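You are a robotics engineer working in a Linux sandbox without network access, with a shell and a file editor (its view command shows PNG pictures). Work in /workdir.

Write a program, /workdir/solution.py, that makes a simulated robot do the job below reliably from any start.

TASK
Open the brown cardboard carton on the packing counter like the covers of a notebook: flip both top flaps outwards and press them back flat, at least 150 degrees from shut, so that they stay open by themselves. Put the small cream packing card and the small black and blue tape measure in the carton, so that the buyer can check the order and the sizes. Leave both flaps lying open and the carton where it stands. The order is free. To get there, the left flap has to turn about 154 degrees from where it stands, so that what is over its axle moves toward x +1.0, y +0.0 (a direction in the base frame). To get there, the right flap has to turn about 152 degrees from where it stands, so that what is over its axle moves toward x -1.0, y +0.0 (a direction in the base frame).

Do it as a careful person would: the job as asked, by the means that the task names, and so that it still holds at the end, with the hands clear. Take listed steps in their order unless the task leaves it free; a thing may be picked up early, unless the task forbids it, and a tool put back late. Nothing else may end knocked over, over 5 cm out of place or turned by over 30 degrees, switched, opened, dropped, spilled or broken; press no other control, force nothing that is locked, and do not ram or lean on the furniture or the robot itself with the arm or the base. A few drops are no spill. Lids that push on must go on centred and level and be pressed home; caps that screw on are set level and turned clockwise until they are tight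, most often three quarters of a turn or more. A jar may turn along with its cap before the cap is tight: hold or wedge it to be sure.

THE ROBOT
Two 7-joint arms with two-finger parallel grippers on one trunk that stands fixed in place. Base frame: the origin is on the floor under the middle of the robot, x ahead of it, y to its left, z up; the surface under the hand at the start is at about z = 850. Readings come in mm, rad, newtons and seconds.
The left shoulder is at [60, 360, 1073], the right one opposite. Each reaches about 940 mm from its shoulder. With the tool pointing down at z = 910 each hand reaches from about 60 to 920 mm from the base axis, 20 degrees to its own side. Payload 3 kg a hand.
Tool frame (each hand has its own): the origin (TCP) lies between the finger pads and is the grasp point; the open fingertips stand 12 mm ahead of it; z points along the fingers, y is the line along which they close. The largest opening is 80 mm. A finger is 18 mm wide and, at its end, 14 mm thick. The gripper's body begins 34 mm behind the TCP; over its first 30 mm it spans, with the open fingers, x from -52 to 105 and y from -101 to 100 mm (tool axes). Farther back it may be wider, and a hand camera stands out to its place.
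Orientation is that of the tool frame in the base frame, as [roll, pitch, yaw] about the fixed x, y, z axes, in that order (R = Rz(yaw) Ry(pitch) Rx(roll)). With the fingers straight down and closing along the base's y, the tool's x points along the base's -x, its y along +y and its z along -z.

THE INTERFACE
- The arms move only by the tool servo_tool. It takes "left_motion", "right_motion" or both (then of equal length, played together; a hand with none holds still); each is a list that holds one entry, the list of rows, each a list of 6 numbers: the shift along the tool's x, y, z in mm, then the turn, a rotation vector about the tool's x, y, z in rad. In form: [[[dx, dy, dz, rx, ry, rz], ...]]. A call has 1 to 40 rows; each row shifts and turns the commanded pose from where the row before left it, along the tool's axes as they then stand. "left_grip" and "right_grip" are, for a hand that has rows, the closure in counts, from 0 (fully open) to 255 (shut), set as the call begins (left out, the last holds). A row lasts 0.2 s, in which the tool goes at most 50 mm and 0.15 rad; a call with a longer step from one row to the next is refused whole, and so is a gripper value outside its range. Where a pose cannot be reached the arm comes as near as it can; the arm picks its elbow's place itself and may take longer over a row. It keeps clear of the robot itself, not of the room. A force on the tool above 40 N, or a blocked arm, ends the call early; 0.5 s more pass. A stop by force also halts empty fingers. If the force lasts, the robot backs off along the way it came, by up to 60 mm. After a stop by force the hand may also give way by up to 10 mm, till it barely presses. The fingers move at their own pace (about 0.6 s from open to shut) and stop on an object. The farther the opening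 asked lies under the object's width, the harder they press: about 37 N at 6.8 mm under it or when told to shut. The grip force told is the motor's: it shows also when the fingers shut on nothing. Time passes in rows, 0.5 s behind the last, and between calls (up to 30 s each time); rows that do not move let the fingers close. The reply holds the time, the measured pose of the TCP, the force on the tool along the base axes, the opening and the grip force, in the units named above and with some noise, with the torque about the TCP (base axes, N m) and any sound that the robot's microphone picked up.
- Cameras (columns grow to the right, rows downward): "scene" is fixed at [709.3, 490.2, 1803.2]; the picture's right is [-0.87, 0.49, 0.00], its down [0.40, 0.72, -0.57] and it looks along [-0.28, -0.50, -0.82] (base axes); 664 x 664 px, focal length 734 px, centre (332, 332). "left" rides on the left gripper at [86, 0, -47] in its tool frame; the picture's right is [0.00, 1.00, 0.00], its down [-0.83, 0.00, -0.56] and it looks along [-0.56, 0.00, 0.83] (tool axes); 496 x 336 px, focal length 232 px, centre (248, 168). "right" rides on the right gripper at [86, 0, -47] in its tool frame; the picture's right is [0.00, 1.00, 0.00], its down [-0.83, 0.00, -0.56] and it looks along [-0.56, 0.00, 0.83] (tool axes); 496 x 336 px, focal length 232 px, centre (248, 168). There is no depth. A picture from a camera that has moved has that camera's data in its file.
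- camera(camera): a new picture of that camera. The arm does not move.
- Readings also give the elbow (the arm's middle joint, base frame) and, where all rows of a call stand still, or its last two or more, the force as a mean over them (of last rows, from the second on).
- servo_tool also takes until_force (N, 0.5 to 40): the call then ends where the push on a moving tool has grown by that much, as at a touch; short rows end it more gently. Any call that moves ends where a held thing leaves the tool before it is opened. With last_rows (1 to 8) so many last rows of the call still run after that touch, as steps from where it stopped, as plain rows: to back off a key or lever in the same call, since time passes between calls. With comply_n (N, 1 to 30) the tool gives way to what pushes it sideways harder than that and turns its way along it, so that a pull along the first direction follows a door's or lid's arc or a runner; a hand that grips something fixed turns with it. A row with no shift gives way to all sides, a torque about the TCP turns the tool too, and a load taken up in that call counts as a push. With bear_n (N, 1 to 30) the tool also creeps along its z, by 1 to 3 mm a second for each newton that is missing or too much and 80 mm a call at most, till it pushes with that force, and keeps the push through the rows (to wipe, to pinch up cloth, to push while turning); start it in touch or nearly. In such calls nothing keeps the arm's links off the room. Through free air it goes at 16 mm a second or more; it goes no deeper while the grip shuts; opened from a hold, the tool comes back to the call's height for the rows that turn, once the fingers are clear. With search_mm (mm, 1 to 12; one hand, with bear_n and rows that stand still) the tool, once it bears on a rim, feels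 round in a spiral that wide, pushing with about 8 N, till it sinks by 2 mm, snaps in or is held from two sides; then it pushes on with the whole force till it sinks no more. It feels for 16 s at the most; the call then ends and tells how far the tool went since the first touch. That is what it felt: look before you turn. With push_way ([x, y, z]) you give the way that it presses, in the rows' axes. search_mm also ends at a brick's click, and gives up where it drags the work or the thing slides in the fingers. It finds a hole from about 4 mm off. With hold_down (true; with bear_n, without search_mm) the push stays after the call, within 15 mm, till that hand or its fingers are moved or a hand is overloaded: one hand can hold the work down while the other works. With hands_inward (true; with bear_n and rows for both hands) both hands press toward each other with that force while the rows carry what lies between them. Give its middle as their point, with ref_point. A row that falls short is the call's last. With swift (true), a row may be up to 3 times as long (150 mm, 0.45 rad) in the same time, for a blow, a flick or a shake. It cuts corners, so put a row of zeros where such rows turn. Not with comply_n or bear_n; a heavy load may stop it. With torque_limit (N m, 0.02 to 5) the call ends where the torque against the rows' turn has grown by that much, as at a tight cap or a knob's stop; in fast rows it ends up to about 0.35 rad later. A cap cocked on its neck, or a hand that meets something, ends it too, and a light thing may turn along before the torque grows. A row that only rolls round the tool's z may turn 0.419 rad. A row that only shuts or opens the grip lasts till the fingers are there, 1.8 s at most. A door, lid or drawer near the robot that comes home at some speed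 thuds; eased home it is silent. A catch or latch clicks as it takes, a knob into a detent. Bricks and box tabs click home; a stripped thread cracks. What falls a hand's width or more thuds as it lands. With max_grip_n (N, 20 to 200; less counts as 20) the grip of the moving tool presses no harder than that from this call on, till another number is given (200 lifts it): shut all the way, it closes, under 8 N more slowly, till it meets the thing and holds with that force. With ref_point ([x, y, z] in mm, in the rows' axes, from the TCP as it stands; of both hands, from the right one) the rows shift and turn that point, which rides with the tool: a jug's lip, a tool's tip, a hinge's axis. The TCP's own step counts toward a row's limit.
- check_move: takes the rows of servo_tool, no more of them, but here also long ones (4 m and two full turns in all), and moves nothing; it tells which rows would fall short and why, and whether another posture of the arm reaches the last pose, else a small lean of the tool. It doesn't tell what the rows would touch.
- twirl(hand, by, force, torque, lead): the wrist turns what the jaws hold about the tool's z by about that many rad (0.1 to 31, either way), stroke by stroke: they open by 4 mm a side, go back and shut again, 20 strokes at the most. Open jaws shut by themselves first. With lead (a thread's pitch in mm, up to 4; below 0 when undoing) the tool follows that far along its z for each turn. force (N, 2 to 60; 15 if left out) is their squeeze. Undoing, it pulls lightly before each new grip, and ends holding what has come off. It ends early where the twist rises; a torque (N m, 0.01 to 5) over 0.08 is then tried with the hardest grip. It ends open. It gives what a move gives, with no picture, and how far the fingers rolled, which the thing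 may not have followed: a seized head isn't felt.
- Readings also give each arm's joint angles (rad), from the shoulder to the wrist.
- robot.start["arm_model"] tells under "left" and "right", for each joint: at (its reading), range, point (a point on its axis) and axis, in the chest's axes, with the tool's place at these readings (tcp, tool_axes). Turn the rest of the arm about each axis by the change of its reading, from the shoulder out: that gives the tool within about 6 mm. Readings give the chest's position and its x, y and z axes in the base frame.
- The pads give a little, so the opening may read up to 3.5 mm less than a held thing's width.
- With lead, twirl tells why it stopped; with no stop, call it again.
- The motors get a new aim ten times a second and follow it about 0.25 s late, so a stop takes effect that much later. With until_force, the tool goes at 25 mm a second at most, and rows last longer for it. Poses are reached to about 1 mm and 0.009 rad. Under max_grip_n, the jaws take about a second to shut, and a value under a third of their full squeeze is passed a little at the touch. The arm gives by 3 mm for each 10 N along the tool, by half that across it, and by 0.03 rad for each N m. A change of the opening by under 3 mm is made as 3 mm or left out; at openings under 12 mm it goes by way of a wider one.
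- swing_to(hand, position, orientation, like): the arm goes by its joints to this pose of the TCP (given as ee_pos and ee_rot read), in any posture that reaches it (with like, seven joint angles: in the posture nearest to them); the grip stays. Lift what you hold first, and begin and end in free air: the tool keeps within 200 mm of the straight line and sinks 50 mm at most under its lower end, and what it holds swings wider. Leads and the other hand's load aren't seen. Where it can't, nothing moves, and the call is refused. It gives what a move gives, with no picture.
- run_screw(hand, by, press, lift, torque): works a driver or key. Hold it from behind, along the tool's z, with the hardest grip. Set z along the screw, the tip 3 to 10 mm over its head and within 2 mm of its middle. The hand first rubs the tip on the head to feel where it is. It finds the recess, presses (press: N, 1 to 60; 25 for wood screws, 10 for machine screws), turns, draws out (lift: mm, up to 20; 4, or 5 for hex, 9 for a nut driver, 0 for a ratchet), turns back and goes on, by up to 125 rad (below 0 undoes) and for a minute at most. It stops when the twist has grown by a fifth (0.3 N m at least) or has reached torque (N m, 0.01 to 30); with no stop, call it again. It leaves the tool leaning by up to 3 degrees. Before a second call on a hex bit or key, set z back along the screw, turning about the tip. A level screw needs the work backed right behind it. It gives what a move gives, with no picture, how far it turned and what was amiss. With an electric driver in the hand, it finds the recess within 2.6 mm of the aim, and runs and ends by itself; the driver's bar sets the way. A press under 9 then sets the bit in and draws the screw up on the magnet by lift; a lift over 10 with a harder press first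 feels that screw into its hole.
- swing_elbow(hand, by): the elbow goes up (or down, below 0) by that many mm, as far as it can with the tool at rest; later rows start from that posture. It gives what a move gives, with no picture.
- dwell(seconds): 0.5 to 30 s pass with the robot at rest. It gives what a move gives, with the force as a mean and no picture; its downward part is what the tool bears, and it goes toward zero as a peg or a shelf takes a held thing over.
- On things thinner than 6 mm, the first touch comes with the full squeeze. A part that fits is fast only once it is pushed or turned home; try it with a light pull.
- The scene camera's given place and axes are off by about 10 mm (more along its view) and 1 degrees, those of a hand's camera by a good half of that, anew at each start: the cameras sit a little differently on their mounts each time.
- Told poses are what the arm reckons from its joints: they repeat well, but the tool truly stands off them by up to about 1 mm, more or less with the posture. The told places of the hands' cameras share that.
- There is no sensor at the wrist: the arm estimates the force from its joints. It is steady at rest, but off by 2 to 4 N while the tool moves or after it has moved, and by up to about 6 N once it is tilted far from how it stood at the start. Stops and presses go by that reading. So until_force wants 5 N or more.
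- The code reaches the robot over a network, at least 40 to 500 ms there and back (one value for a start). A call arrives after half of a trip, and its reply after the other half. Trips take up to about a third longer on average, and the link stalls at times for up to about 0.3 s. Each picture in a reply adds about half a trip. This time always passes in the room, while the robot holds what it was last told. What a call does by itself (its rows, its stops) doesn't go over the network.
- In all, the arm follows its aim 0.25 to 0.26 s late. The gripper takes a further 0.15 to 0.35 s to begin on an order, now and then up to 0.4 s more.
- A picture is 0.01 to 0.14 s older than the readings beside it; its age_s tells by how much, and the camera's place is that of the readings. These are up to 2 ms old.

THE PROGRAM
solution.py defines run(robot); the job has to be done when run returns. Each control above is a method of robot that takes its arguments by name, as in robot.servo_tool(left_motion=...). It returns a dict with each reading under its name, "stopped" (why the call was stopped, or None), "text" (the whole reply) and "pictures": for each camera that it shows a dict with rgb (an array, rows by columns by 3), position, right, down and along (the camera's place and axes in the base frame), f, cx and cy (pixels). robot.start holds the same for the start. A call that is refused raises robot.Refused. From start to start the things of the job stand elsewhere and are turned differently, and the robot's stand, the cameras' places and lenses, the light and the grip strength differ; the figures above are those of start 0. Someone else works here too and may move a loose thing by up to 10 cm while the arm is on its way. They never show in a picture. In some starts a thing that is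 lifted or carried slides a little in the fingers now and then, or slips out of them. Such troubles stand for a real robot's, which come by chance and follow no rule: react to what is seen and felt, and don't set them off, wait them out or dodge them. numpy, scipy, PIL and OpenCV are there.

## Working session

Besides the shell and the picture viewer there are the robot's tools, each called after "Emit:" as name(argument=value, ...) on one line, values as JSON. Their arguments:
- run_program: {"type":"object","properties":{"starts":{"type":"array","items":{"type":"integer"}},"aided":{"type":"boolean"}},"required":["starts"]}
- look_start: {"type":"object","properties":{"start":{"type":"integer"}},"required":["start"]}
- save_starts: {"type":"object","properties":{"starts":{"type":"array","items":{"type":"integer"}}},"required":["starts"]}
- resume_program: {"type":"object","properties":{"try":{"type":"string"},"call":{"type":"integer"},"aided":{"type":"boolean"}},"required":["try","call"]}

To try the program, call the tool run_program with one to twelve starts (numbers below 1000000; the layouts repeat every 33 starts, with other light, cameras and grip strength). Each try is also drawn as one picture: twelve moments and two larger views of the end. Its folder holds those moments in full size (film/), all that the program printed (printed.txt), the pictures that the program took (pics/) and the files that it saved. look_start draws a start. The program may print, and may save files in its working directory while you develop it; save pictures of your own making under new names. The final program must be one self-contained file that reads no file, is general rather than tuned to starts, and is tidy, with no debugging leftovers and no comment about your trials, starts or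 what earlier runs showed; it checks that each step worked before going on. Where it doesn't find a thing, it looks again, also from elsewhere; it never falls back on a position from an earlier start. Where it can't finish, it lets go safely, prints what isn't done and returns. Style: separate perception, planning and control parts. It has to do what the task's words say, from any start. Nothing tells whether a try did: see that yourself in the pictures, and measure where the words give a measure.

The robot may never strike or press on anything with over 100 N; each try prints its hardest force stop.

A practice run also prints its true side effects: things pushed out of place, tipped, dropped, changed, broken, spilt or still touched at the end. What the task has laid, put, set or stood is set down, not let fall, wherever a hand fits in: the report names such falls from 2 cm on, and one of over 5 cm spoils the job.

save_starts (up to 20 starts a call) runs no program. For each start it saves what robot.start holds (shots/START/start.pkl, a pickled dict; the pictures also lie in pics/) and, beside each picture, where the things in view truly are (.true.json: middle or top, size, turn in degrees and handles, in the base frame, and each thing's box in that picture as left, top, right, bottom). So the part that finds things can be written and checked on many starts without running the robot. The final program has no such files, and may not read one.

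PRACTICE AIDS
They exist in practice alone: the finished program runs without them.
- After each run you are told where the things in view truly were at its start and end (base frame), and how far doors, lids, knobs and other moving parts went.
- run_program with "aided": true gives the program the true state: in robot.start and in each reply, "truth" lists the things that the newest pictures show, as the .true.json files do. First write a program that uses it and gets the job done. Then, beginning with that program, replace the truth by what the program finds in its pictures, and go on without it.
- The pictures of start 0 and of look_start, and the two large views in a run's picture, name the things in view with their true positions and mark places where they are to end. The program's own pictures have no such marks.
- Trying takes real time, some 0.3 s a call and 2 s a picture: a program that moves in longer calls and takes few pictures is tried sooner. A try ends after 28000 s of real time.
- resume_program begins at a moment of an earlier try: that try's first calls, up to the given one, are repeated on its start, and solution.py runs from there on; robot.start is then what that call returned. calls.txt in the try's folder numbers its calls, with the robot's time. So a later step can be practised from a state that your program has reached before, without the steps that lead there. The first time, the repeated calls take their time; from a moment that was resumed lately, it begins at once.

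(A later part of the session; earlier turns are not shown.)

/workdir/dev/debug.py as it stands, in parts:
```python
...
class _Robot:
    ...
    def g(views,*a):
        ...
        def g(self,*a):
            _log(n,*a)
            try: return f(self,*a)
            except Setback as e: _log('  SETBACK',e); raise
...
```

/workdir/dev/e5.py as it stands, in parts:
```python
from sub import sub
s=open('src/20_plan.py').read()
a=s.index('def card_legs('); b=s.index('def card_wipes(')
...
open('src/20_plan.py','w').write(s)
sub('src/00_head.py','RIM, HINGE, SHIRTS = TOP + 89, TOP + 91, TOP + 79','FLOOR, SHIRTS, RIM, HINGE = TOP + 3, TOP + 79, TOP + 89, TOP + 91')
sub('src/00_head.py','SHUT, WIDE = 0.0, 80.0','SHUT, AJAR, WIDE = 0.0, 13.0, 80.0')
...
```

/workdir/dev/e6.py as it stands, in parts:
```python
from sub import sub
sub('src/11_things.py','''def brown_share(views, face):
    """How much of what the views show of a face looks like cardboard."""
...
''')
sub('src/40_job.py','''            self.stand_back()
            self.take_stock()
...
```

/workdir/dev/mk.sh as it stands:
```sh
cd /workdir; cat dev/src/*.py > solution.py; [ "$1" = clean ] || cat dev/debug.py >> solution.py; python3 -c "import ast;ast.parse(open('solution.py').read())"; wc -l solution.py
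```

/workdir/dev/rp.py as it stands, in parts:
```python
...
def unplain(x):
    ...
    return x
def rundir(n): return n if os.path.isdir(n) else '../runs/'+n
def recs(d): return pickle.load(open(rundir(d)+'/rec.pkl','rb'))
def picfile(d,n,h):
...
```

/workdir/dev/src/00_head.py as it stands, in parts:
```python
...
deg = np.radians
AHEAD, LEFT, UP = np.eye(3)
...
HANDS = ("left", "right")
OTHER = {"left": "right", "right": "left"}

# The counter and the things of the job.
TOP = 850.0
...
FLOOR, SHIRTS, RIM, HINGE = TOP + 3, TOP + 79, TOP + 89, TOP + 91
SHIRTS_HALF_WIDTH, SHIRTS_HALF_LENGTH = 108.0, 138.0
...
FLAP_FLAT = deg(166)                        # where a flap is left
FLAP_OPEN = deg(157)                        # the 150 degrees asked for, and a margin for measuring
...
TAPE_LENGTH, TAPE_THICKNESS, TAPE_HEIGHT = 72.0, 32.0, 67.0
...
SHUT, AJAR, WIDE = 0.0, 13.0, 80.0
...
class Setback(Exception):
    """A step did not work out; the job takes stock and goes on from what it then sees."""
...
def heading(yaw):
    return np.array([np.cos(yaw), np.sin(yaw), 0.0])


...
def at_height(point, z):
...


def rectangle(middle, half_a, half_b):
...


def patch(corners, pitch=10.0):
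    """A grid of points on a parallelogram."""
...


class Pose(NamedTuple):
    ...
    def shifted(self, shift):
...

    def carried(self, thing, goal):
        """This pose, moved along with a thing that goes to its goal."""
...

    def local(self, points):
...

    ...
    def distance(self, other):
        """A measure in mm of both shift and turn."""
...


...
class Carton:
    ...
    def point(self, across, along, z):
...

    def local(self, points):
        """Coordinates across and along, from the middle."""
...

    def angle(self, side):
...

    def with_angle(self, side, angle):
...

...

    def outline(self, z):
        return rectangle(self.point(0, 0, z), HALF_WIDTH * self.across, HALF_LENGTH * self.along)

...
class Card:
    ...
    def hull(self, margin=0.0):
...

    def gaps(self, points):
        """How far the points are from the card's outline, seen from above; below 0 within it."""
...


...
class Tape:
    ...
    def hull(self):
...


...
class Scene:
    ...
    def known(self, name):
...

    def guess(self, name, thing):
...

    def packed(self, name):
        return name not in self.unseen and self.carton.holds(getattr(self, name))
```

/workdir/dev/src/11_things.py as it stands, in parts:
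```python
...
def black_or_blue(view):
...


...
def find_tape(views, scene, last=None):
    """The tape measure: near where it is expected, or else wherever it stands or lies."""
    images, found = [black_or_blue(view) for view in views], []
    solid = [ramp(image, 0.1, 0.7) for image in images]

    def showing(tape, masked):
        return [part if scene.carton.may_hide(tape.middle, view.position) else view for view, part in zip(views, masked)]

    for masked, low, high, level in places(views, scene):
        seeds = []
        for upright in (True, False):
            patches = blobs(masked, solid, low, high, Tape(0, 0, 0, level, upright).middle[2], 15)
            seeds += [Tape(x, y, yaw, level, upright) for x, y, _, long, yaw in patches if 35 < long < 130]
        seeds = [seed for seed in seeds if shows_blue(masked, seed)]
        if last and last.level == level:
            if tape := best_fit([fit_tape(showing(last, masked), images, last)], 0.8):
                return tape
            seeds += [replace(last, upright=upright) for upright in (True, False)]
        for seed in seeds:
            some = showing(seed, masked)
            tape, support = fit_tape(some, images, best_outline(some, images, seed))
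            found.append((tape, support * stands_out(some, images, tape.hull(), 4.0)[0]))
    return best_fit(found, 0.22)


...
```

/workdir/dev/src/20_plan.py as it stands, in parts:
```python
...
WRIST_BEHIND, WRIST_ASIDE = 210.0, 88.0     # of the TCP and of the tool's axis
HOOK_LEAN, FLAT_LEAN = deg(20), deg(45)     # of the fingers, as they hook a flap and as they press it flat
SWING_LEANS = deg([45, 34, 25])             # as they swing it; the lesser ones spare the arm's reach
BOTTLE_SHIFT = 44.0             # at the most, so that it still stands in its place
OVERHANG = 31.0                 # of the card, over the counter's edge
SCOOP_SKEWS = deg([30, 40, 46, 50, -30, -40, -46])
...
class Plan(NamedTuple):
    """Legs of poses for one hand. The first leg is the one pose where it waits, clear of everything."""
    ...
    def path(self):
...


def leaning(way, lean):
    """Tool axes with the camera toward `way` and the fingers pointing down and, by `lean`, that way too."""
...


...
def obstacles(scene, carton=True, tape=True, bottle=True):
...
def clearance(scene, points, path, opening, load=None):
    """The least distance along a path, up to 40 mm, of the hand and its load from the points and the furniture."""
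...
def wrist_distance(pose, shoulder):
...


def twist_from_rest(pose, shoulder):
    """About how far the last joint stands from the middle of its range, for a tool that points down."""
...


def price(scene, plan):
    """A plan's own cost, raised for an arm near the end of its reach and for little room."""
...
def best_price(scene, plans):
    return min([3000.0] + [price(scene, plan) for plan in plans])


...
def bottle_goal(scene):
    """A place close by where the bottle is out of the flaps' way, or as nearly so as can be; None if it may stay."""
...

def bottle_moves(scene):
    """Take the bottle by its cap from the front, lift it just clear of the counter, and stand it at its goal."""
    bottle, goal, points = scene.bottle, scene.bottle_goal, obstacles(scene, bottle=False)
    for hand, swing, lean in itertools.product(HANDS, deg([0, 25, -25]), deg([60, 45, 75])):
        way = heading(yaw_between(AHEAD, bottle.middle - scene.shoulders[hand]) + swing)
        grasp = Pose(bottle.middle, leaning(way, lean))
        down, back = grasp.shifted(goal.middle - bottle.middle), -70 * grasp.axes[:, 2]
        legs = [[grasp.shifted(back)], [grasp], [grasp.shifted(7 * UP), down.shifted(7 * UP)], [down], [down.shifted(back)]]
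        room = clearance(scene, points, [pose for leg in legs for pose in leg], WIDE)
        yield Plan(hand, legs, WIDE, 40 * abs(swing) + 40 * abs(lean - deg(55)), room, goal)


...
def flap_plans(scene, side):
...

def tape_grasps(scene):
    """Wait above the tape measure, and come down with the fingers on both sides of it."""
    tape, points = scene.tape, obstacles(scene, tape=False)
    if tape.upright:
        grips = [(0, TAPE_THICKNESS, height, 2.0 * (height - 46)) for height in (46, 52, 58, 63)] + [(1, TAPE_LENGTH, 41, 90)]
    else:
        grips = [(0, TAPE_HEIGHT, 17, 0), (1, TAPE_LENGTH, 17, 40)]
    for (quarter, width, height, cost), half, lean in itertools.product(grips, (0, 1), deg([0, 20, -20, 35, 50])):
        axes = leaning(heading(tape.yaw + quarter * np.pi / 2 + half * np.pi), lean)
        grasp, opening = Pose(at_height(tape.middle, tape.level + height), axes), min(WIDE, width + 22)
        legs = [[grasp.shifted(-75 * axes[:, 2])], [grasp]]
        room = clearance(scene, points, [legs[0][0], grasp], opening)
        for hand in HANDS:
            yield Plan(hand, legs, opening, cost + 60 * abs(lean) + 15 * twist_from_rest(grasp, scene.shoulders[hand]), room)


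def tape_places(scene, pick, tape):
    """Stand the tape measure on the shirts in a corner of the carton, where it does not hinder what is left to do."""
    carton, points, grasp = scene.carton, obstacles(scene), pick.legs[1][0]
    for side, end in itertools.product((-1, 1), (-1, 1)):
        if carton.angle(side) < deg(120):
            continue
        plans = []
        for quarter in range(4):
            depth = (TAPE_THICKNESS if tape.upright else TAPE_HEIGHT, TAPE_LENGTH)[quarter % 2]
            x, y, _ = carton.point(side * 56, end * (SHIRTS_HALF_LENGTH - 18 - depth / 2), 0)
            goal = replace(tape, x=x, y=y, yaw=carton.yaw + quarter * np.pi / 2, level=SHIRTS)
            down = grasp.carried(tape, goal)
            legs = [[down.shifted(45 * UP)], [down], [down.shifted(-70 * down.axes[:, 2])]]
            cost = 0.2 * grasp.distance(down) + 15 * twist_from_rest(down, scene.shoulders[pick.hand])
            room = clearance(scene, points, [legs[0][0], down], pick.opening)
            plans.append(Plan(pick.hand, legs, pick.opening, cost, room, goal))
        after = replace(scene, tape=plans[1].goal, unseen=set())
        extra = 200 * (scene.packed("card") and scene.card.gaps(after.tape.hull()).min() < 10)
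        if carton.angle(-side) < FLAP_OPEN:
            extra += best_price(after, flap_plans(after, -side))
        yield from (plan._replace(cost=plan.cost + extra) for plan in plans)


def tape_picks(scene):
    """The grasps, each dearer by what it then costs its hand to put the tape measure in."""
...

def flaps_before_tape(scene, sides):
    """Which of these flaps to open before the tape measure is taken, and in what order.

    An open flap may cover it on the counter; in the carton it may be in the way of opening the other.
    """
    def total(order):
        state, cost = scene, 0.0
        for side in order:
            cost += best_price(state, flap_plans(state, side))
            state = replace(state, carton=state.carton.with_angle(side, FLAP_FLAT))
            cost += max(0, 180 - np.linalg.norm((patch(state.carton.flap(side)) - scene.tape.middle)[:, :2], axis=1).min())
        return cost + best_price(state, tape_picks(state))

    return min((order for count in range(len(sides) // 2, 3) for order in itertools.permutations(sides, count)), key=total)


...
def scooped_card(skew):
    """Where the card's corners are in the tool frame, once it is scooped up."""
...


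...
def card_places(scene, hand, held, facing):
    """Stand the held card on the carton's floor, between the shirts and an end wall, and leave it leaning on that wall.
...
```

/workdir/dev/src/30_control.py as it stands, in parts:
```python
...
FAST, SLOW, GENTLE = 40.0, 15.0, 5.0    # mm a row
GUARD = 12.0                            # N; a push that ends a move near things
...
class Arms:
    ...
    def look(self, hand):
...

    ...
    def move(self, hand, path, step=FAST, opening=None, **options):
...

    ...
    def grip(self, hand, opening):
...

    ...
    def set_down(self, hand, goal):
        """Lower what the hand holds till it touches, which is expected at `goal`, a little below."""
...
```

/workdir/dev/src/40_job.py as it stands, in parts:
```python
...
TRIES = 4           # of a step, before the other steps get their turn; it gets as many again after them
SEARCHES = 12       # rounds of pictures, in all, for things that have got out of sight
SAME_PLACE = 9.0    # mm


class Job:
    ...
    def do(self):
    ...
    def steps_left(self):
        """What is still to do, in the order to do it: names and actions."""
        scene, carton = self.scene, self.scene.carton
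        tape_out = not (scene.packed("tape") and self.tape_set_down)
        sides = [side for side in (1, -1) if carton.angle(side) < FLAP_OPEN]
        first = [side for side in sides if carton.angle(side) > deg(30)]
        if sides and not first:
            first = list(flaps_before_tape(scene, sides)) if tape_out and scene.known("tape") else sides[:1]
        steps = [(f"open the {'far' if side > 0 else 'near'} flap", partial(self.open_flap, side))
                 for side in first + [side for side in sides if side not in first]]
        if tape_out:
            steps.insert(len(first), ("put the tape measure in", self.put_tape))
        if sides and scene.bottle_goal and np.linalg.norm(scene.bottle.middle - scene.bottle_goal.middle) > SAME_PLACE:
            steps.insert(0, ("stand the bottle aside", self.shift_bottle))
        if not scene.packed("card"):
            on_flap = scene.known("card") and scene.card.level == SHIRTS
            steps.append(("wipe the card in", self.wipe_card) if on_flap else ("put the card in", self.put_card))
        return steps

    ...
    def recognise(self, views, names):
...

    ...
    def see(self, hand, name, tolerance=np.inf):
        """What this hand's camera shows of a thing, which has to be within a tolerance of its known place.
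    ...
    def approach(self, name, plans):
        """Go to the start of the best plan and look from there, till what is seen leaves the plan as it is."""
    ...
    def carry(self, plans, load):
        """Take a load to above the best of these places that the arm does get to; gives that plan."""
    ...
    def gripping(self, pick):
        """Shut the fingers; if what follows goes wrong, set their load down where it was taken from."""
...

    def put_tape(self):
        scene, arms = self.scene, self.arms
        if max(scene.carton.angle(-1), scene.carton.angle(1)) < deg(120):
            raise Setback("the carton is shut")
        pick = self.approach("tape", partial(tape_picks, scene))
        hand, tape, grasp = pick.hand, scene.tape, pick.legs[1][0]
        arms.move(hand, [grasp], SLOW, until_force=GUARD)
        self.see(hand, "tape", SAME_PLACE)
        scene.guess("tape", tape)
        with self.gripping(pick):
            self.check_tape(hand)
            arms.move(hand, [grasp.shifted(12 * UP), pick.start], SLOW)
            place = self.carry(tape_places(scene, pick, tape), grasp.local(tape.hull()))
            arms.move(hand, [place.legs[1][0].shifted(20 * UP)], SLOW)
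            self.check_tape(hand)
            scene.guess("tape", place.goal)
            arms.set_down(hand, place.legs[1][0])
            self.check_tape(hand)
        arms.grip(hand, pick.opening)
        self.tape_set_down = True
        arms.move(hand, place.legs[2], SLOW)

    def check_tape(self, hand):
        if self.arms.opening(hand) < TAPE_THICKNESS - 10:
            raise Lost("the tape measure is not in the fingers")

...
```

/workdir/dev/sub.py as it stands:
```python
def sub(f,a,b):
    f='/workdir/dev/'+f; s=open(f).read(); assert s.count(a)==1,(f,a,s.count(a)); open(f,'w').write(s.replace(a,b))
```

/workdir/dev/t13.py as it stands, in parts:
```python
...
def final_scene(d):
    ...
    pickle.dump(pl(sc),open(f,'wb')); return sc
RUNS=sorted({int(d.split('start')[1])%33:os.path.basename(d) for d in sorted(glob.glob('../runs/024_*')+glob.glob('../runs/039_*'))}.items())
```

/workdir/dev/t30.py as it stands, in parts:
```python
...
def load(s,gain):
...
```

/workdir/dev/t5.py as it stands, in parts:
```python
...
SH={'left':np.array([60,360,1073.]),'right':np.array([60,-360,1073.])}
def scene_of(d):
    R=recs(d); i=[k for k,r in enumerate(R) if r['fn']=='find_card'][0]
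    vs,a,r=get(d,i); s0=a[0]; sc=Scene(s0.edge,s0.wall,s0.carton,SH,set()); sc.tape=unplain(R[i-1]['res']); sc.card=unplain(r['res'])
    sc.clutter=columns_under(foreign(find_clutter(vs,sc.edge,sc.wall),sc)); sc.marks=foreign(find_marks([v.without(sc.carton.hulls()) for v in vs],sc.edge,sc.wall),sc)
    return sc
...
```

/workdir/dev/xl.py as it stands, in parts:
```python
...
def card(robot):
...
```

View /workdir/runs/047_start10/film.png

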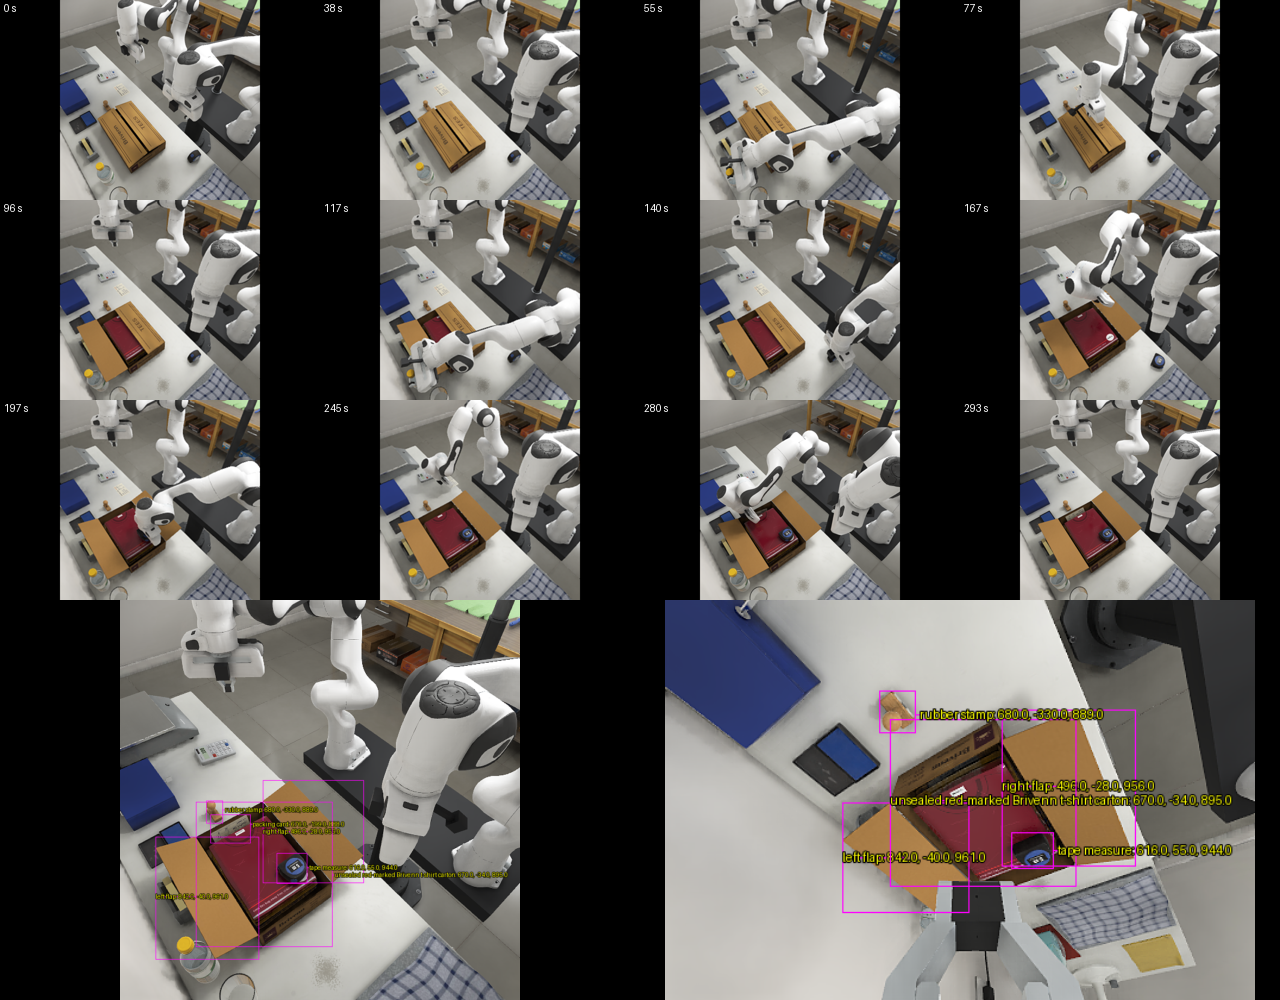

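```bash
cd /workdir/dev; cat > e1.py <<'E'
from sub import sub
p='src/40_job.py'
sub(p,'''        if sides and scene.bottle_goal and np.linalg.norm(scene.bottle.middle - scene.bottle_goal.middle) > SAME_PLACE:
''','''        if bottle_hinders(scene):
''')
p='src/20_plan.py'
sub(p,'''def bottle_moves(scene):''','''def bottle_hinders(scene):
    """Whether the bottle has yet to go to its goal, for a flap that is still to be opened."""
    if not scene.bottle_goal:
        return False
    across, _ = scene.carton.local(scene.bottle.middle)
    astray = np.linalg.norm(scene.bottle.middle - scene.bottle_goal.middle)
    return astray > SAME_PLACE and scene.carton.angle(across) < FLAP_OPEN


def bottle_moves(scene):''')
p='src/40_job.py'
sub(p,"SAME_PLACE = 9.0    # mm\n","")
p='src/00_head.py'
sub(p,'''OTHER = {"left": "right", "right": "left"}
''','''OTHER = {"left": "right", "right": "left"}
SAME_PLACE = 9.0                            # how far apart two sightings of a thing that has not moved may be
''')
E
python3 e1.py; cd ..; sh dev/mk.sh clean; awk 'length>120{print FILENAME":"FNR": "length}' dev/src/*.py | wc -l;  awk 'length>120{print FILENAME":"FNR":"$0}' dev/src/*.py | sed 's/dev.src.//' ; python3 - <<'E'
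import re,ast
s=open('/workdir/solution.py').read(); t=ast.parse(s)
names=set()
for n in ast.walk(t):
    if isinstance(n,(ast.FunctionDef,ast.ClassDef)): names.add(n.name)
for n in t.body:
    if isinstance(n,ast.Assign):
        for x in ast.walk(n.targets[0]):
            if isinstance(x,ast.Name): names.add(x.id)
    if isinstance(n,(ast.Import,ast.ImportFrom)):
        for a in n.names: names.add(a.asname or a.name)
print([n for n in names if len(re.findall(r'\b'+n+r'\b',s))<2])
E
python3 -m pyflakes solution.py 2>&1 | head
```

```text
1825 solution.py
19
00_head.py:230:    """It lies flat at height `level`, or else stands on the carton's FLOOR; `yaw` is the direction of its short sides."""
00_head.py:265:        half = np.concatenate([case + (TAPE_THICKNESS / 2 - 1) * UP, 24 * CIRCLE[::2] + (TAPE_THICKNESS / 2 + 1.5) * UP])
11_things.py:304:        return [part if scene.carton.may_hide(tape.middle, view.position) else view for view, part in zip(views, masked)]
12_room.py:48:    images = [np.log(view.colour + 0.15) @ np.array([[0.33, 0.7], [0.33, 0], [0.33, -0.7]], np.float32) for view in views]
20_plan.py:15:STAND_PLACE, STAND_TILT, STAND_GAP = 155.0, deg(85), 2.0    # as the card is let go: along the carton, and over its floor
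20_plan.py:198:        return 3 * max(0, 10 - gap) + 6 * max(0, -gap) + 3 * max(0, 8 - room) + np.linalg.norm(place.middle - bottle.middle)
20_plan.py:222:        legs = [[grasp.shifted(back)], [grasp], [grasp.shifted(7 * UP), down.shifted(7 * UP)], [down], [down.shifted(back)]]
20_plan.py:252:    radii = np.minimum(radius, np.interp(turned, (0, 10, 25, 45, 90), (radius, radius - 0.5, radius - 4, radius - 12, 80)))
20_plan.py:253:    leans = np.minimum(np.interp(turned, (0, 30), (HOOK_LEAN, FLAT_LEAN)), np.interp(turned, (70, 110), (swing_lean, FLAT_LEAN)))
20_plan.py:256:    return [[pose(dip[0], dip[1] + 125, swing_lean - deg(15))], [down.shifted(35 * UP)], [down], [pose(*hook, HOOK_LEAN)],
20_plan.py:274:        grips = [(0, TAPE_THICKNESS, height, 2.0 * (height - 46)) for height in (46, 52, 58, 63)] + [(1, TAPE_LENGTH, 41, 90)]
20_plan.py:283:            yield Plan(hand, legs, opening, cost + 60 * abs(lean) + 15 * twist_from_rest(grasp, scene.shoulders[hand]), room)
20_plan.py:328:            cost += max(0, 180 - np.linalg.norm((patch(state.carton.flap(side)) - scene.tape.middle)[:, :2], axis=1).min())
20_plan.py:331:    return min((order for count in range(len(sides) // 2, 3) for order in itertools.permutations(sides, count)), key=total)
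20_plan.py:365:            touch = tool_pose(spot, leaning(-heading(card.yaw + twist), lean), (-np.sign(lean) * FINGER_HALF_WIDTH, 0, TIP))
20_plan.py:434:    shirts = rectangle(carton.point(0, 0, SHIRTS), SHIRTS_HALF_WIDTH * carton.across, (SHIRTS_HALF_LENGTH - 20) * carton.along)
20_plan.py:444:            down = Pose(at_height(spot - (middle @ carton.across) * carton.across, FLOOR + STAND_GAP - corners[:, 2].min()), axes)
20_plan.py:466:                 for point in (carton.draped(spot) + 4 * UP, at_height(hinge, HINGE + 5), at_height(spot + shift, HINGE + 2))]
20_plan.py:470:            cost = 60 * abs(lean - deg(15 if way is inward else 35)) + 30 * twist_from_rest(track[0], scene.shoulders[hand])
['run']
python3.13: No module named pyflakes
```

View /workdir/start0/pics/000_scene.png

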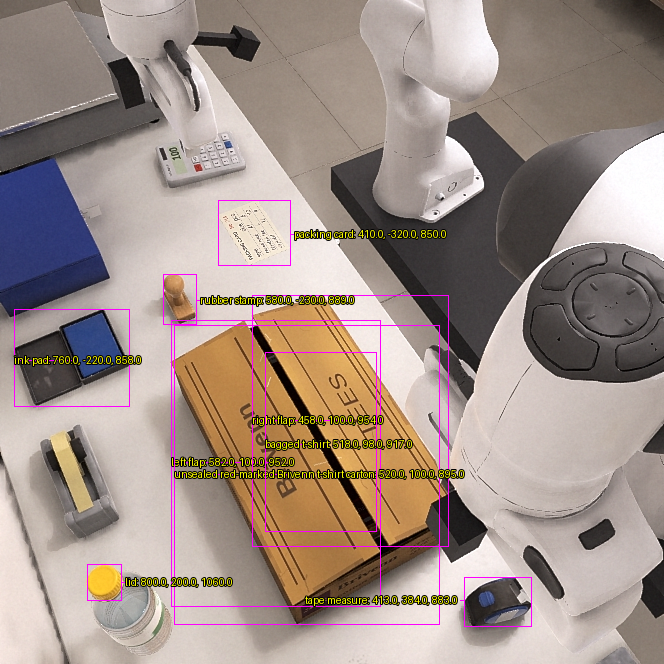

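```bash
cd /workdir; ls start0/pics; python3 - <<'E'
import json
d=json.load(open('shots/0/pics/000_scene.true.json'))
print(type(d), d.keys() if isinstance(d,dict) else '')
for x in (d.get('things',d) if isinstance(d,dict) else d):
    if any(k in x['name'] for k in ('carton','tape m','packing card','t-shirt')): print(x)
E
```

```text
000_left.json
000_left.png
000_right.json
000_right.png
000_scene.json
000_scene.png
<class 'dict'> dict_keys(['time_s', 'things'])
{'name': 'packing card', 'centre': [410.0, -320.0, 850.0], 'size': [127.0, 76.0, 1.0], 'yaw': -90.0, 'tilt': 0, 'foot_top_z': [850.0, 851.0], 'box': [218, 200, 290, 265]}
{'name': 'unsealed red-marked Brivenn t-shirt carton', 'centre': [520.0, 100.0, 895.0], 'size': [237.0, 370.0, 89.0], 'yaw': -180.0, 'tilt': 0, 'foot_top_z': [850.0, 939.0], 'box': [174, 325, 439, 624]}
{'name': 'tape measure', 'centre': [413.0, 384.0, 883.0], 'size': [72.0, 32.0, 67.0], 'yaw': -16.0, 'tilt': 1, 'foot_top_z': [850.0, 917.0], 'box': [464, 577, 531, 626]}
{'name': 'bagged t-shirt', 'centre': [518.0, 98.0, 917.0], 'corners': [[423.0, 237.0, 909.0], [419.0, -35.0, 909.0], [613.0, -40.0, 923.0], [621.0, 234.0, 908.0]], 'top_z': 930.0, 'box': [265, 352, 376, 531]}
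```

```bash
cd /workdir; python3 - <<'E'
import pickle,glob,numpy as np,re,os
np.set_printoptions(precision=0,suppress=True,linewidth=200)
import json
for s in range(0,33,2):
    out=[];C=None
    for f in glob.glob(f'shots/{s}/pics/*.true.json'):
        for x in json.load(open(f))['things']:
            if 'carton' in x['name']: C=x
            if 'bagged' in x['name']: out.append(x)
    a=np.radians(C['yaw']); R=np.array([[np.cos(a),np.sin(a)],[-np.sin(a),np.cos(a)]])
    seen=set(); t=''
    for x in out:
        if x['centre'][2] in seen: continue
        seen.add(x['centre'][2]); c=(np.array(x['corners'])[:,:2]-C['centre'][:2])@R.T
        t+=' | z%.0f %.0f %.0f'%(x['centre'][2],c[:,1].min(),c[:,1].max())
    print(s,t)
E
grep -h -E ' w (69|70|71|72|73)\.' runs/0[234]*/log.txt | cut -c1-90 | head -12; echo; for f in runs/04[2-7]_*/log.txt runs/039*/log.txt; do grep -h -E ' w 3[12]\..*force on the tool changed' $f | awk '{for(i=1;i<=NF;i++) if($i=="F") printf "%s ", $(i-1)}'; done
```

```text
0  | z917 -137 140
2  | z917 -137 140 | z892 -140 138 | z867 -142 138
4  | z917 -137 139 | z892 -140 138 | z867 -142 138
6  | z917 -138 140 | z892 -141 137
8  | z917 -137 140 | z892 -140 138 | z867 -142 137
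10  | z917 -137 139 | z892 -140 139 | z867 -143 138
12  | z917 -137 141
14  | z917 -137 139 | z892 -140 138 | z867 -143 138
16  | z917 -137 139 | z892 -139 139 | z867 -143 138
18  | z917 -137 139 | z892 -140 138 | z867 -142 138
20  | z917 -137 140
22  | z917 -137 141 | z892 -140 137 | z867 -142 137
24  | z917 -138 140 | z892 -141 137 | z867 -141 137
26  | z917 -137 140 | z892 -140 139 | z867 -142 138
28  | z917 -137 140 | z892 -140 138
30  | z917 -137 139 | z892 -140 139
32  | z917 -137 140
      #57  87.6 l 3 [469.1 274.6 890.1] F [0.3, -1.6, 0.7] w 71.3 q [ 0.1 -0.   0.   2.6  
      #58  89.3 l 6 [472.5 299.  961.3] F [-0.1, -1.2, -3.9] w 71.3 q [ 0.  -0.2 -0.   2.6
      #60  93.7 l 18 [ 460.1  134.2 1015.6] F [0.3, -0.4, -1.5] w 71.3 q [ 0.3 -0.   0.2  
      #61  94.7 l 2 [459.6 134.6 986.7] F [1.2, -1.7, -1.1] w 71.3 q [0.3 0.  0.2 2.2 0.2 
      #62  97.9 l 12 [459.3 135.1 968.7] F [-0.5, -2.2, 0.1] w 71.3 q [0.3 0.  0.2 2.3 0.2
      #51 100.8 l 3 [413.2 385.9 890. ] F [0.2, 1.7, -0.7] w 71.3 q [-0.3 -0.1  0.2  2.7  
      #52 102.7 l 6 [420.1 410.9 962.3] F [-0.1, 1.9, -2.5] w 71.3 q [-0.4 -0.3  0.1  2.7 
      #54 107.5 l 18 [ 582.   183.  1015.1] F [-0.6, 0.4, -2.2] w 71.3 q [-0.1  0.3  0.4  
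      #55 108.6 l 2 [582.3 184.5 989.5] F [0.1, 1.1, -2.1] w 71.3 q [-0.1  0.3  0.4  1.9 -
      #56 112.1 l 13 [583.5 184.  968.3] F [0.1, 0.9, -0.9] w 71.3 q [-0.   0.3  0.4  1.9 
      #72 120.3 l 3 [468.9 273.7 891.1] F [-0.7, 0.7, 1.0] w 71.3 q [ 0.1 -0.   0.   2.6  
      #73 122.1 l 6 [473.2 298.3 961.3] F [0.5, -1.4, -4.0] w 71.3 q [ 0.  -0.2 -0.   2.6 

975.6] 974.3] 975.5] 974.3] 974.2] 974.4] 974.4] 974.3] 973.4] 991.5] 974.4] 974.7] 974.2] 975.2] 975.3] 973.9] 973.4] 974.6] 974.4] 974.1] ] 974.2] 974.8] 975.2] 974.7] ] 974.7] ] 975.6] 975.2] 
```

```bash
cd /workdir/dev; cat > t36.py <<'E'
exec(open('/workdir/dev/t13.py').read())
for s,d in (RUNS+[(s,f'042_start{s}') for s in (16,18,20,21,22,24)]):
    try: sc=final_scene(d)
    except Exception as e: continue
    sc.tape=None; sc.unseen={'tape'}
    out=f'{s:2d} {sc.carton.x:.0f} {sc.carton.y:4.0f} {np.degrees(sc.carton.yaw):3.0f}'
    for sk in (40,-30):
        held=scooped_card(deg(sk))
        ps=[p for p in card_places(sc,'right',held,np.sign(sk)) if p.room>0]
        out+=' | '+' '.join('%4.0f'%best_price(sc,[p for p in ps if end*sc.carton.local(p.goal.middle)[1]>0]) for end in (-1,1))
    for end in (-1,1):
        out+=' | '+' '.join('%3.0f'%wrist_distance(Pose(sc.carton.point(0,end*164,905),leaning(end*sc.carton.along,deg(12))),SH[h]) for h in HANDS)
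    print(out)
E
python3 t36.py
```

```text
 0 520  101  -1 |  185  187 |  172  212 | 509 486 | 397 656
 1 536  106   3 |  183  188 |  173  213 | 523 507 | 404 665
 2 512   52   0 |  183  188 |  174  213 | 536 453 | 404 612
 3 600   59   3 |  181  190 |  176  215 | 603 537 | 478 672
 4 534   61  -3 |  184  187 |  172  212 | 541 470 | 427 637
 5 580   31  37 |  225  201 |  189  174 | 643 574 | 422 575
 6 631   81  77 |  253  216 |  233  145 | 667 715 | 436 567
 7 590   88 -20 |  191  422 |  165  255 | 535 508 | 507 714
 8 447   74 -46 |  206  212 |  150  198 | 389 380 | 429 616
 9 510  140  19 |  235  192 |  179  217 | 506 537 | 340 651
10 671  -34  -3 |  183  192 |  178  217 | 707 553 | 588 674
11 567   25 -59 |  206  281 |  149  268 | 481 435 | 582 671
12 663  -37 -69 |  205  939 |  149 1265 | 573 483 | 712 718
13 576   17  14 |  176  194 |  181  219 | 626 517 | 452 607
14 645   38  12 |  218  194 |  181  219 | 665 585 | 511 675
15 466  -50  -1 |  180  188 |  176  171 | 580 361 | 415 506
23 698   42 -61 |  205 2525 |  151 2649 | 566 550 | 701 788
25 707  -39  74 |  261  202 |  332  142 | 790 728 | 561 554
16 575   60   1 |  182  189 |  175  214 | 580 512 | 458 658
18 611    6  -2 |  181  190 |  176  215 | 637 514 | 516 652
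20 512  104  17 |  178  192 |  179  217 | 527 514 | 356 627
21 559   77  17 |  181  194 |  181  219 | 580 538 | 408 634
22 607  138 -22 |  192 1639 |  164 1090 | 516 550 | 515 764
24 627   37  -3 |  182  190 |  175  214 | 628 540 | 521 685
```

```bash
cd /workdir/dev; cp -r src old/src_047; cat > e1.py <<'E'
from sub import sub
import re
p='src/00_head.py'
sub(p,'''    def outline(self, z):''','''    def shirts(self):
        """Points on top of the shirts, short of their rounded ends."""
        half_length = SHIRTS_HALF_LENGTH - 20
        return patch(rectangle(self.point(0, 0, SHIRTS), SHIRTS_HALF_WIDTH * self.across, half_length * self.along), 20.0)

    def outline(self, z):''')
sub(p,'''    def packed(self, name):''','''    def free_ends(self, name):
        """The ends of the carton at which this thing does not stand between the shirts and the wall."""
        thing = self.known(name)
        taken = np.sign(self.carton.local(thing.middle)[1]) if thing and thing.level == FLOOR else 0
        return [end for end in (-1, 1) if end != taken]

    def packed(self, name):''')
p='src/20_plan.py'
s=open(p).read()
a=s.index('def tape_grasps'); b=s.index('def flaps_before_tape')
s=s[:a]+'''def tape_grasps(scene):
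    """Wait above the tape measure, and come down with the fingers on both sides of it, or at both of its ends."""
    tape, points = scene.tape, obstacles(scene, tape=False)
    if tape.upright:
        grips = [(0, TAPE_THICKNESS, height, 2 * (height - 46)) for height in (46, 52, 58, 63)]
        grips += [(1, TAPE_LENGTH, height, 4 * (height - 42)) for height in (42, 46, 50)]
    else:
        grips = [(0, TAPE_HEIGHT, 17, 0), (1, TAPE_LENGTH, 17, 40)]
    for (quarter, width, height, cost), half, lean in itertools.product(grips, (0, 1), deg([0, 12, 20, -20, 35, 50])):
        axes = leaning(heading(tape.yaw + quarter * np.pi / 2 + half * np.pi), lean)
        grasp, opening = Pose(at_height(tape.middle, tape.level + height), axes), min(WIDE, width + 22)
        legs = [[grasp.shifted(-75 * axes[:, 2])], [grasp]]
        room = clearance(scene, points, [legs[0][0], grasp], opening)
        for hand in HANDS:
            twist = twist_from_rest(grasp, scene.shoulders[hand])
            yield Plan(hand, legs, opening, cost + 60 * abs(lean) + 15 * twist, room)


def end_costs(scene):
    """The ends of the open carton that the tape measure may take, and how much dearer each makes it to put the card in."""
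    if min(scene.carton.angle(-1), scene.carton.angle(1)) < FLAP_OPEN:
        return {}
    if scene.packed("card"):
        return dict.fromkeys(scene.free_ends("card"), 0.0)
    places = list(card_places(scene, "right", scooped_card(SCOOP_SKEWS[1]), 1))
    return {end: best_price(scene, (plan for plan in places if end * scene.carton.local(plan.goal.middle)[1] < 0))
            - best_price(scene, places) for end in (-1, 1)}


def tape_slots(scene, pick, tape, ends):
    """Stand the tape measure on the carton's floor, between the shirts and an end wall.

    The fingers fit in there only if they hold it by its ends. It passes the rim at a distance, and the shirts too.
    """
    carton, grasp = scene.carton, pick.legs[1][0]
    if not tape.upright or pick.opening < WIDE:
        return
    points = np.concatenate([obstacles(scene, tape=False), carton.shirts()])
    for (end, extra), half in itertools.product(ends.items(), (0, 1)):
        x, y, _ = carton.point(0, end * SLOT_PLACE, 0)
        goal = replace(tape, x=x, y=y, yaw=carton.yaw + half * np.pi, level=FLOOR)
        down, inward = grasp.carried(tape, goal).shifted(SLOT_GAP * UP), -end * carton.along
        above, rim, shirts = (down.shifted((z - FLOOR - SLOT_GAP) * UP + shift * inward)
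                              for z, shift in ((RIM + 35, 5), (RIM - 3, 5), (SHIRTS - 3, 0)))
        legs = [[above], [rim, shirts, down.shifted(15 * UP)], [down], [above]]
        cost = extra + 0.1 * grasp.distance(down) + 15 * twist_from_rest(down, scene.shoulders[pick.hand])
        yield Plan(pick.hand, legs, WIDE, cost, clearance(scene, points, [above, down], WIDE), goal)


def tape_rests(scene, pick, tape):
    """Put the tape measure on the shirts in a corner of the carton, where it does not hinder what is left to do."""
    carton, points, grasp = scene.carton, obstacles(scene, tape=False), pick.legs[1][0]
    for side, end in itertools.product((-1, 1), (-1, 1)):
        if carton.angle(side) < deg(120):
            continue
        plans = []
        for quarter in range(4):
            depth = (TAPE_THICKNESS if tape.upright else TAPE_HEIGHT, TAPE_LENGTH)[quarter % 2]
            x, y, _ = carton.point(side * 56, end * (SHIRTS_HALF_LENGTH - 18 - depth / 2), 0)
            goal = replace(tape, x=x, y=y, yaw=carton.yaw + quarter * np.pi / 2, level=SHIRTS)
            down = grasp.carried(tape, goal)
            legs = [[down.shifted(45 * UP)], [down.shifted(20 * UP)], [down], [down.shifted(-70 * down.axes[:, 2])]]
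            cost = 0.2 * grasp.distance(down) + 15 * twist_from_rest(down, scene.shoulders[pick.hand])
            room = clearance(scene, points, [legs[0][0], down], pick.opening)
            plans.append(Plan(pick.hand, legs, pick.opening, cost, room, goal))
        after = replace(scene, tape=plans[1].goal, unseen=set())
        extra = ON_THE_SHIRTS + 200 * (scene.packed("card") and scene.card.gaps(after.tape.hull()).min() < 10)
        if carton.angle(-side) < FLAP_OPEN:
            extra += best_price(after, flap_plans(after, -side))
        yield from (plan._replace(cost=plan.cost + extra) for plan in plans)


def tape_picks(scene, to_stow=False):
    """The grasps, each dearer by what it then costs its hand to put the tape measure in, or to stow it in an end."""
    grasps, ends = [grasp for grasp in tape_grasps(scene) if grasp.room > 0], end_costs(scene)
    for hand in HANDS:
        own = sorted((grasp for grasp in grasps if grasp.hand == hand), key=partial(price, scene))
        rest = best_price(scene, tape_rests(scene, own[0], scene.tape)) if own and not to_stow else np.inf
        for grasp in own:
            extra = min(rest, best_price(scene, tape_slots(scene, grasp, scene.tape, ends)))
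            if extra < 2 * ON_THE_SHIRTS or not to_stow:
                yield grasp._replace(cost=grasp.cost + extra)


'''+s[b:]
open(p,'w').write(s)
sub(p,'''OVERHANG = 31.0 ''','''SLOT_PLACE, SLOT_GAP = 163.0, 5.0   # of the tape measure in an end of the carton: along it, and over its floor at most
ON_THE_SHIRTS = 500.0           # the cost of leaving it where it sticks out of the carton
OVERHANG = 31.0 ''')
sub(p,'''    shirts = rectangle(carton.point(0, 0, SHIRTS), SHIRTS_HALF_WIDTH * carton.across, (SHIRTS_HALF_LENGTH - 20) * carton.along)
    points = np.concatenate([obstacles(scene), patch(shirts, 20.0)])
    for end, inward, across in itertools.product((-1, 1), (True, False), (0, -30, 30)):
''','''    points = np.concatenate([obstacles(scene), carton.shirts()])
    for end, inward, across in itertools.product(scene.free_ends("tape"), (True, False), (0, -30, 30)):
''')
p='src/40_job.py'
s=open(p).read()
a=s.index('    def put_tape'); b=s.index('    def check_tape')
s=s[:a]+'''    def put_tape(self, to_stow=False):
        scene, arms = self.scene, self.arms
        if max(scene.carton.angle(-1), scene.carton.angle(1)) < deg(120):
            raise Setback("the carton is shut")
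        pick = self.approach("tape", partial(tape_picks, scene, to_stow))
        hand, tape, grasp = pick.hand, scene.tape, pick.legs[1][0]
        arms.move(hand, [grasp], SLOW, until_force=GUARD)
        self.see(hand, "tape", SAME_PLACE)
        scene.guess("tape", tape)
        places = [*tape_slots(scene, pick, tape, end_costs(scene)), *tape_rests(scene, pick, tape)]
        with self.gripping(pick):
            self.check_tape(hand)
            arms.move(hand, [grasp.shifted(12 * UP), pick.start], SLOW)
            place = self.carry(places, grasp.local(tape.hull()))
            _, lower, (down,), away = place.legs
            scene.guess("tape", place.goal)
            arms.move(hand, lower, GENTLE, until_force=GUARD)
            self.check_tape(hand)
            arms.set_down(hand, down)
            self.check_tape(hand)
        arms.grip(hand, pick.opening)
        self.tape_set_down = True
        arms.move(hand, away, SLOW)
        self.recognise([arms.look(hand)], ["tape"])

'''+s[b:]
open(p,'w').write(s)
sub(p,'''        if bottle_hinders(scene):
''','''        elif scene.tape.level == SHIRTS and scene.tape.upright and not sides and self.tries[STOW] < 3:
            steps.append((STOW, partial(self.put_tape, to_stow=True)))
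        if bottle_hinders(scene):
''')
sub(p,'''SEARCHES = 12 ''','''STOW = "stow the tape measure in an end of the carton"
SEARCHES = 12 ''')
p='src/11_things.py'
sub(p,'''    images, found = [black_or_blue(view) for view in views], []
''','''    if last and last.level == FLOOR:
        return last
    images, found = [black_or_blue(view) for view in views], []
''')
E
python3 e1.py; sed -i "s/sc.tape=unplain(R\[i-1\]\['res'\])/sc.tape=unplain([q for q in R if q['fn']=='find_tape' and q['res']][0]['res'])/" t5.py; cat > t37.py <<'E'
exec(open('/workdir/dev/t13.py').read())
import dataclasses as dc
def first_scene(d):
    f=f'/tmp/sc0_{d}.pkl'
    if os.path.exists(f): return unplain(pickle.load(open(f,'rb')))
    sc=scene_of(d)
    pl=lambda x:(type(x).__name__,{f.name:pl(getattr(x,f.name)) for f in dc.fields(x)}) if dc.is_dataclass(x) else x
    pickle.dump(pl(sc),open(f,'wb')); return sc
ALL=sorted({int(d.split('start')[1])%33:os.path.basename(d) for d in sorted(glob.glob('../runs/024_*')+glob.glob('../runs/039_*')+glob.glob('../runs/04[2-7]_*')) if os.path.exists(d+'/rec.pkl') and os.path.getsize(d+'/rec.pkl')>20000}.items())
if len(sys.argv)>1:
  for s,d in ALL[int(sys.argv[1])::2]:
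    try: sc=first_scene(d)
    except Exception as e: print(s,d,'?',repr(e)[:50]); continue
    t=time.time(); order=flaps_before_tape(sc,[1,-1]); t=time.time()-t
    for side in order: sc.carton=sc.carton.with_angle(side,FLAP_FLAT)
    def best(stow):
        ps=sorted(tape_picks(sc,stow),key=lambda p:price(sc,p))
        if not ps: return 'none',None
        p=ps[0]; g=p.legs[1][0]
        q=min([*tape_slots(sc,p,sc.tape,end_costs(sc)),*tape_rests(sc,p,sc.tape)],key=lambda p:price(sc,p))
        return '%s o%.0f h%.0f lean%3.0f room%3.0f price%4.0f -> %s end %2.0f room%3.0f price%4.0f'%(p.hand[0],p.opening,g.position[2]-sc.tape.level,np.degrees(np.arcsin(g.axes[2,0])),p.room,price(sc,p),'SLOT' if q.goal.level==FLOOR else 'rest',np.sign(sc.carton.local(q.goal.middle)[1]),q.room,price(sc,q)),q
    out,q=best(False)
    if q and q.goal.level!=FLOOR:
        sc.tape=q.goal; sc.carton=sc.carton.with_angle(1,FLAP_FLAT).with_angle(-1,FLAP_FLAT); out+='  THEN '+best(True)[0]
    print('%2d'%s,order,'%.0fs'%t,out,flush=True)
E
(timeout 560 python3 t37.py 0 > /tmp/o0 2>&1 & timeout 560 python3 t37.py 1 > /tmp/o1 2>&1; wait); sort -n /tmp/o0 /tmp/o1
```

```text
 0 (1, -1) 9s l o80 h42 lean 12 room 32 price 135 -> SLOT end  1 room 10 price  82
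 1 (1,) 4s r o80 h42 lean 12 room  7 price 679 -> rest end  1 room 40 price 621  THEN l o80 h42 lean 12 room 40 price 109 -> SLOT end  1 room 10 price  90
 2 (-1, 1) 7s l o80 h42 lean 12 room 10 price 154 -> SLOT end  1 room 10 price 100
 3 (1, -1) 10s l o80 h42 lean 12 room 36 price 122 -> SLOT end  1 room 10 price 105
 4 (1,) 4s l o54 h46 lean  0 room 23 price 608 -> rest end  1 room 40 price 594  THEN l o80 h42 lean 12 room 17 price 124 -> SLOT end -1 room 10 price  86
 5 (-1, 1) 7s l o80 h46 lean 20 room 10 price 194 -> SLOT end  1 room  7 price 122
 6 (-1,) 5s l o54 h46 lean  0 room 40 price 681 -> rest end  1 room 40 price 676  THEN l o80 h42 lean 12 room 17 price 109 -> SLOT end  1 room 10 price  80
 7 (1, -1) 5s l o80 h42 lean 12 room  8 price 176 -> SLOT end  1 room 10 price 110
 8 (1, -1) 8s l o80 h42 lean 12 room 30 price 147 -> SLOT end  1 room 10 price 107
 9 (1, -1) 8s l o80 h42 lean 12 room 36 price 130 -> SLOT end -1 room 10 price 110
10 (1, -1) 8s l o80 h50 lean 12 room  7 price 205 -> SLOT end  1 room 11 price  85
11 (1,) 6s l o80 h42 lean  0 room 40 price 679 -> rest end  1 room  8 price 671  THEN r o80 h42 lean 12 room 17 price 136 -> SLOT end  1 room 10 price  79
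12 (1,) 6s l o80 h42 lean  0 room 29 price 764 -> rest end -1 room 40 price 733  THEN r o80 h46 lean 20 room 40 price 194 -> SLOT end  1 room  7 price 146
13 (1, -1) 8s l o80 h42 lean 12 room 40 price 124 -> SLOT end  1 room 10 price  87
14 (1, -1) 8s l o80 h42 lean 12 room 40 price 138 -> SLOT end -1 room 10 price 108
15 (1,) 7s r o54 h63 lean 12 room 11 price 663 -> rest end  1 room 24 price 578  THEN l o80 h42 lean 12 room 40 price 101 -> SLOT end  1 room 10 price  86
16 (1, -1) 8s l o80 h42 lean 12 room 16 price 158 -> SLOT end  1 room 10 price  93
18 (1, -1) 7s l o80 h42 lean 12 room 23 price 117 -> SLOT end  1 room 10 price 101
19 (1, -1) 7s l o80 h42 lean 12 room 40 price 138 -> SLOT end -1 room 10 price 120
20 (1, -1) 8s l o80 h42 lean 12 room 17 price 126 -> SLOT end  1 room 10 price  98
21 (1, -1) 8s l o80 h42 lean 12 room 40 price 117 -> SLOT end  1 room 10 price  84
22 (1,) 5s l o80 h42 lean  0 room 40 price 660 -> rest end  1 room 40 price 651  THEN l o80 h42 lean 12 room 40 price 124 -> SLOT end  1 room 10 price  98
23 (-1, 1) 6s l o80 h50 lean 12 room  1 price 672 -> SLOT end  1 room 11 price 183
24 (1, -1) 8s l o80 h42 lean 12 room 40 price 143 -> SLOT end  1 room 10 price  99
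25 (-1, 1) 9s l o80 h42 lean 12 room 13 price 243 -> SLOT end  1 room 10 price 164
26 (1, -1) 5s l o80 h42 lean 12 room 17 price 131 -> SLOT end -1 room 10 price 102
27 (1, -1) 7s l o80 h46 lean 20 room  9 price 181 -> SLOT end  1 room  7 price 109
28 (1, -1) 7s l o80 h42 lean 12 room 29 price 135 -> SLOT end -1 room 10 price 111
```

```bash
cd /workdir/dev; cat > e1.py <<'E'
from sub import sub
p='src/20_plan.py'
sub(p,"ON_THE_SHIRTS = 500.0           # the cost of leaving it where it sticks out of the carton","ON_THE_SHIRTS = 200.0           # the cost of putting it where it sticks out, and has to be taken up again")
sub(p,"if extra < 2 * ON_THE_SHIRTS or not to_stow:","if extra < HOPELESS or not to_stow:")
sub(p,"    return min([3000.0] + [price","    return min([HOPELESS] + [price")
sub(p,"HOOK_LEAN, FLAT_LEAN =","HOPELESS = 3000.0               # the price of a step for which there is no plan\nHOOK_LEAN, FLAT_LEAN =")
E
python3 e1.py; cd ..; sh dev/mk.sh
```

```text
1975 solution.py
```

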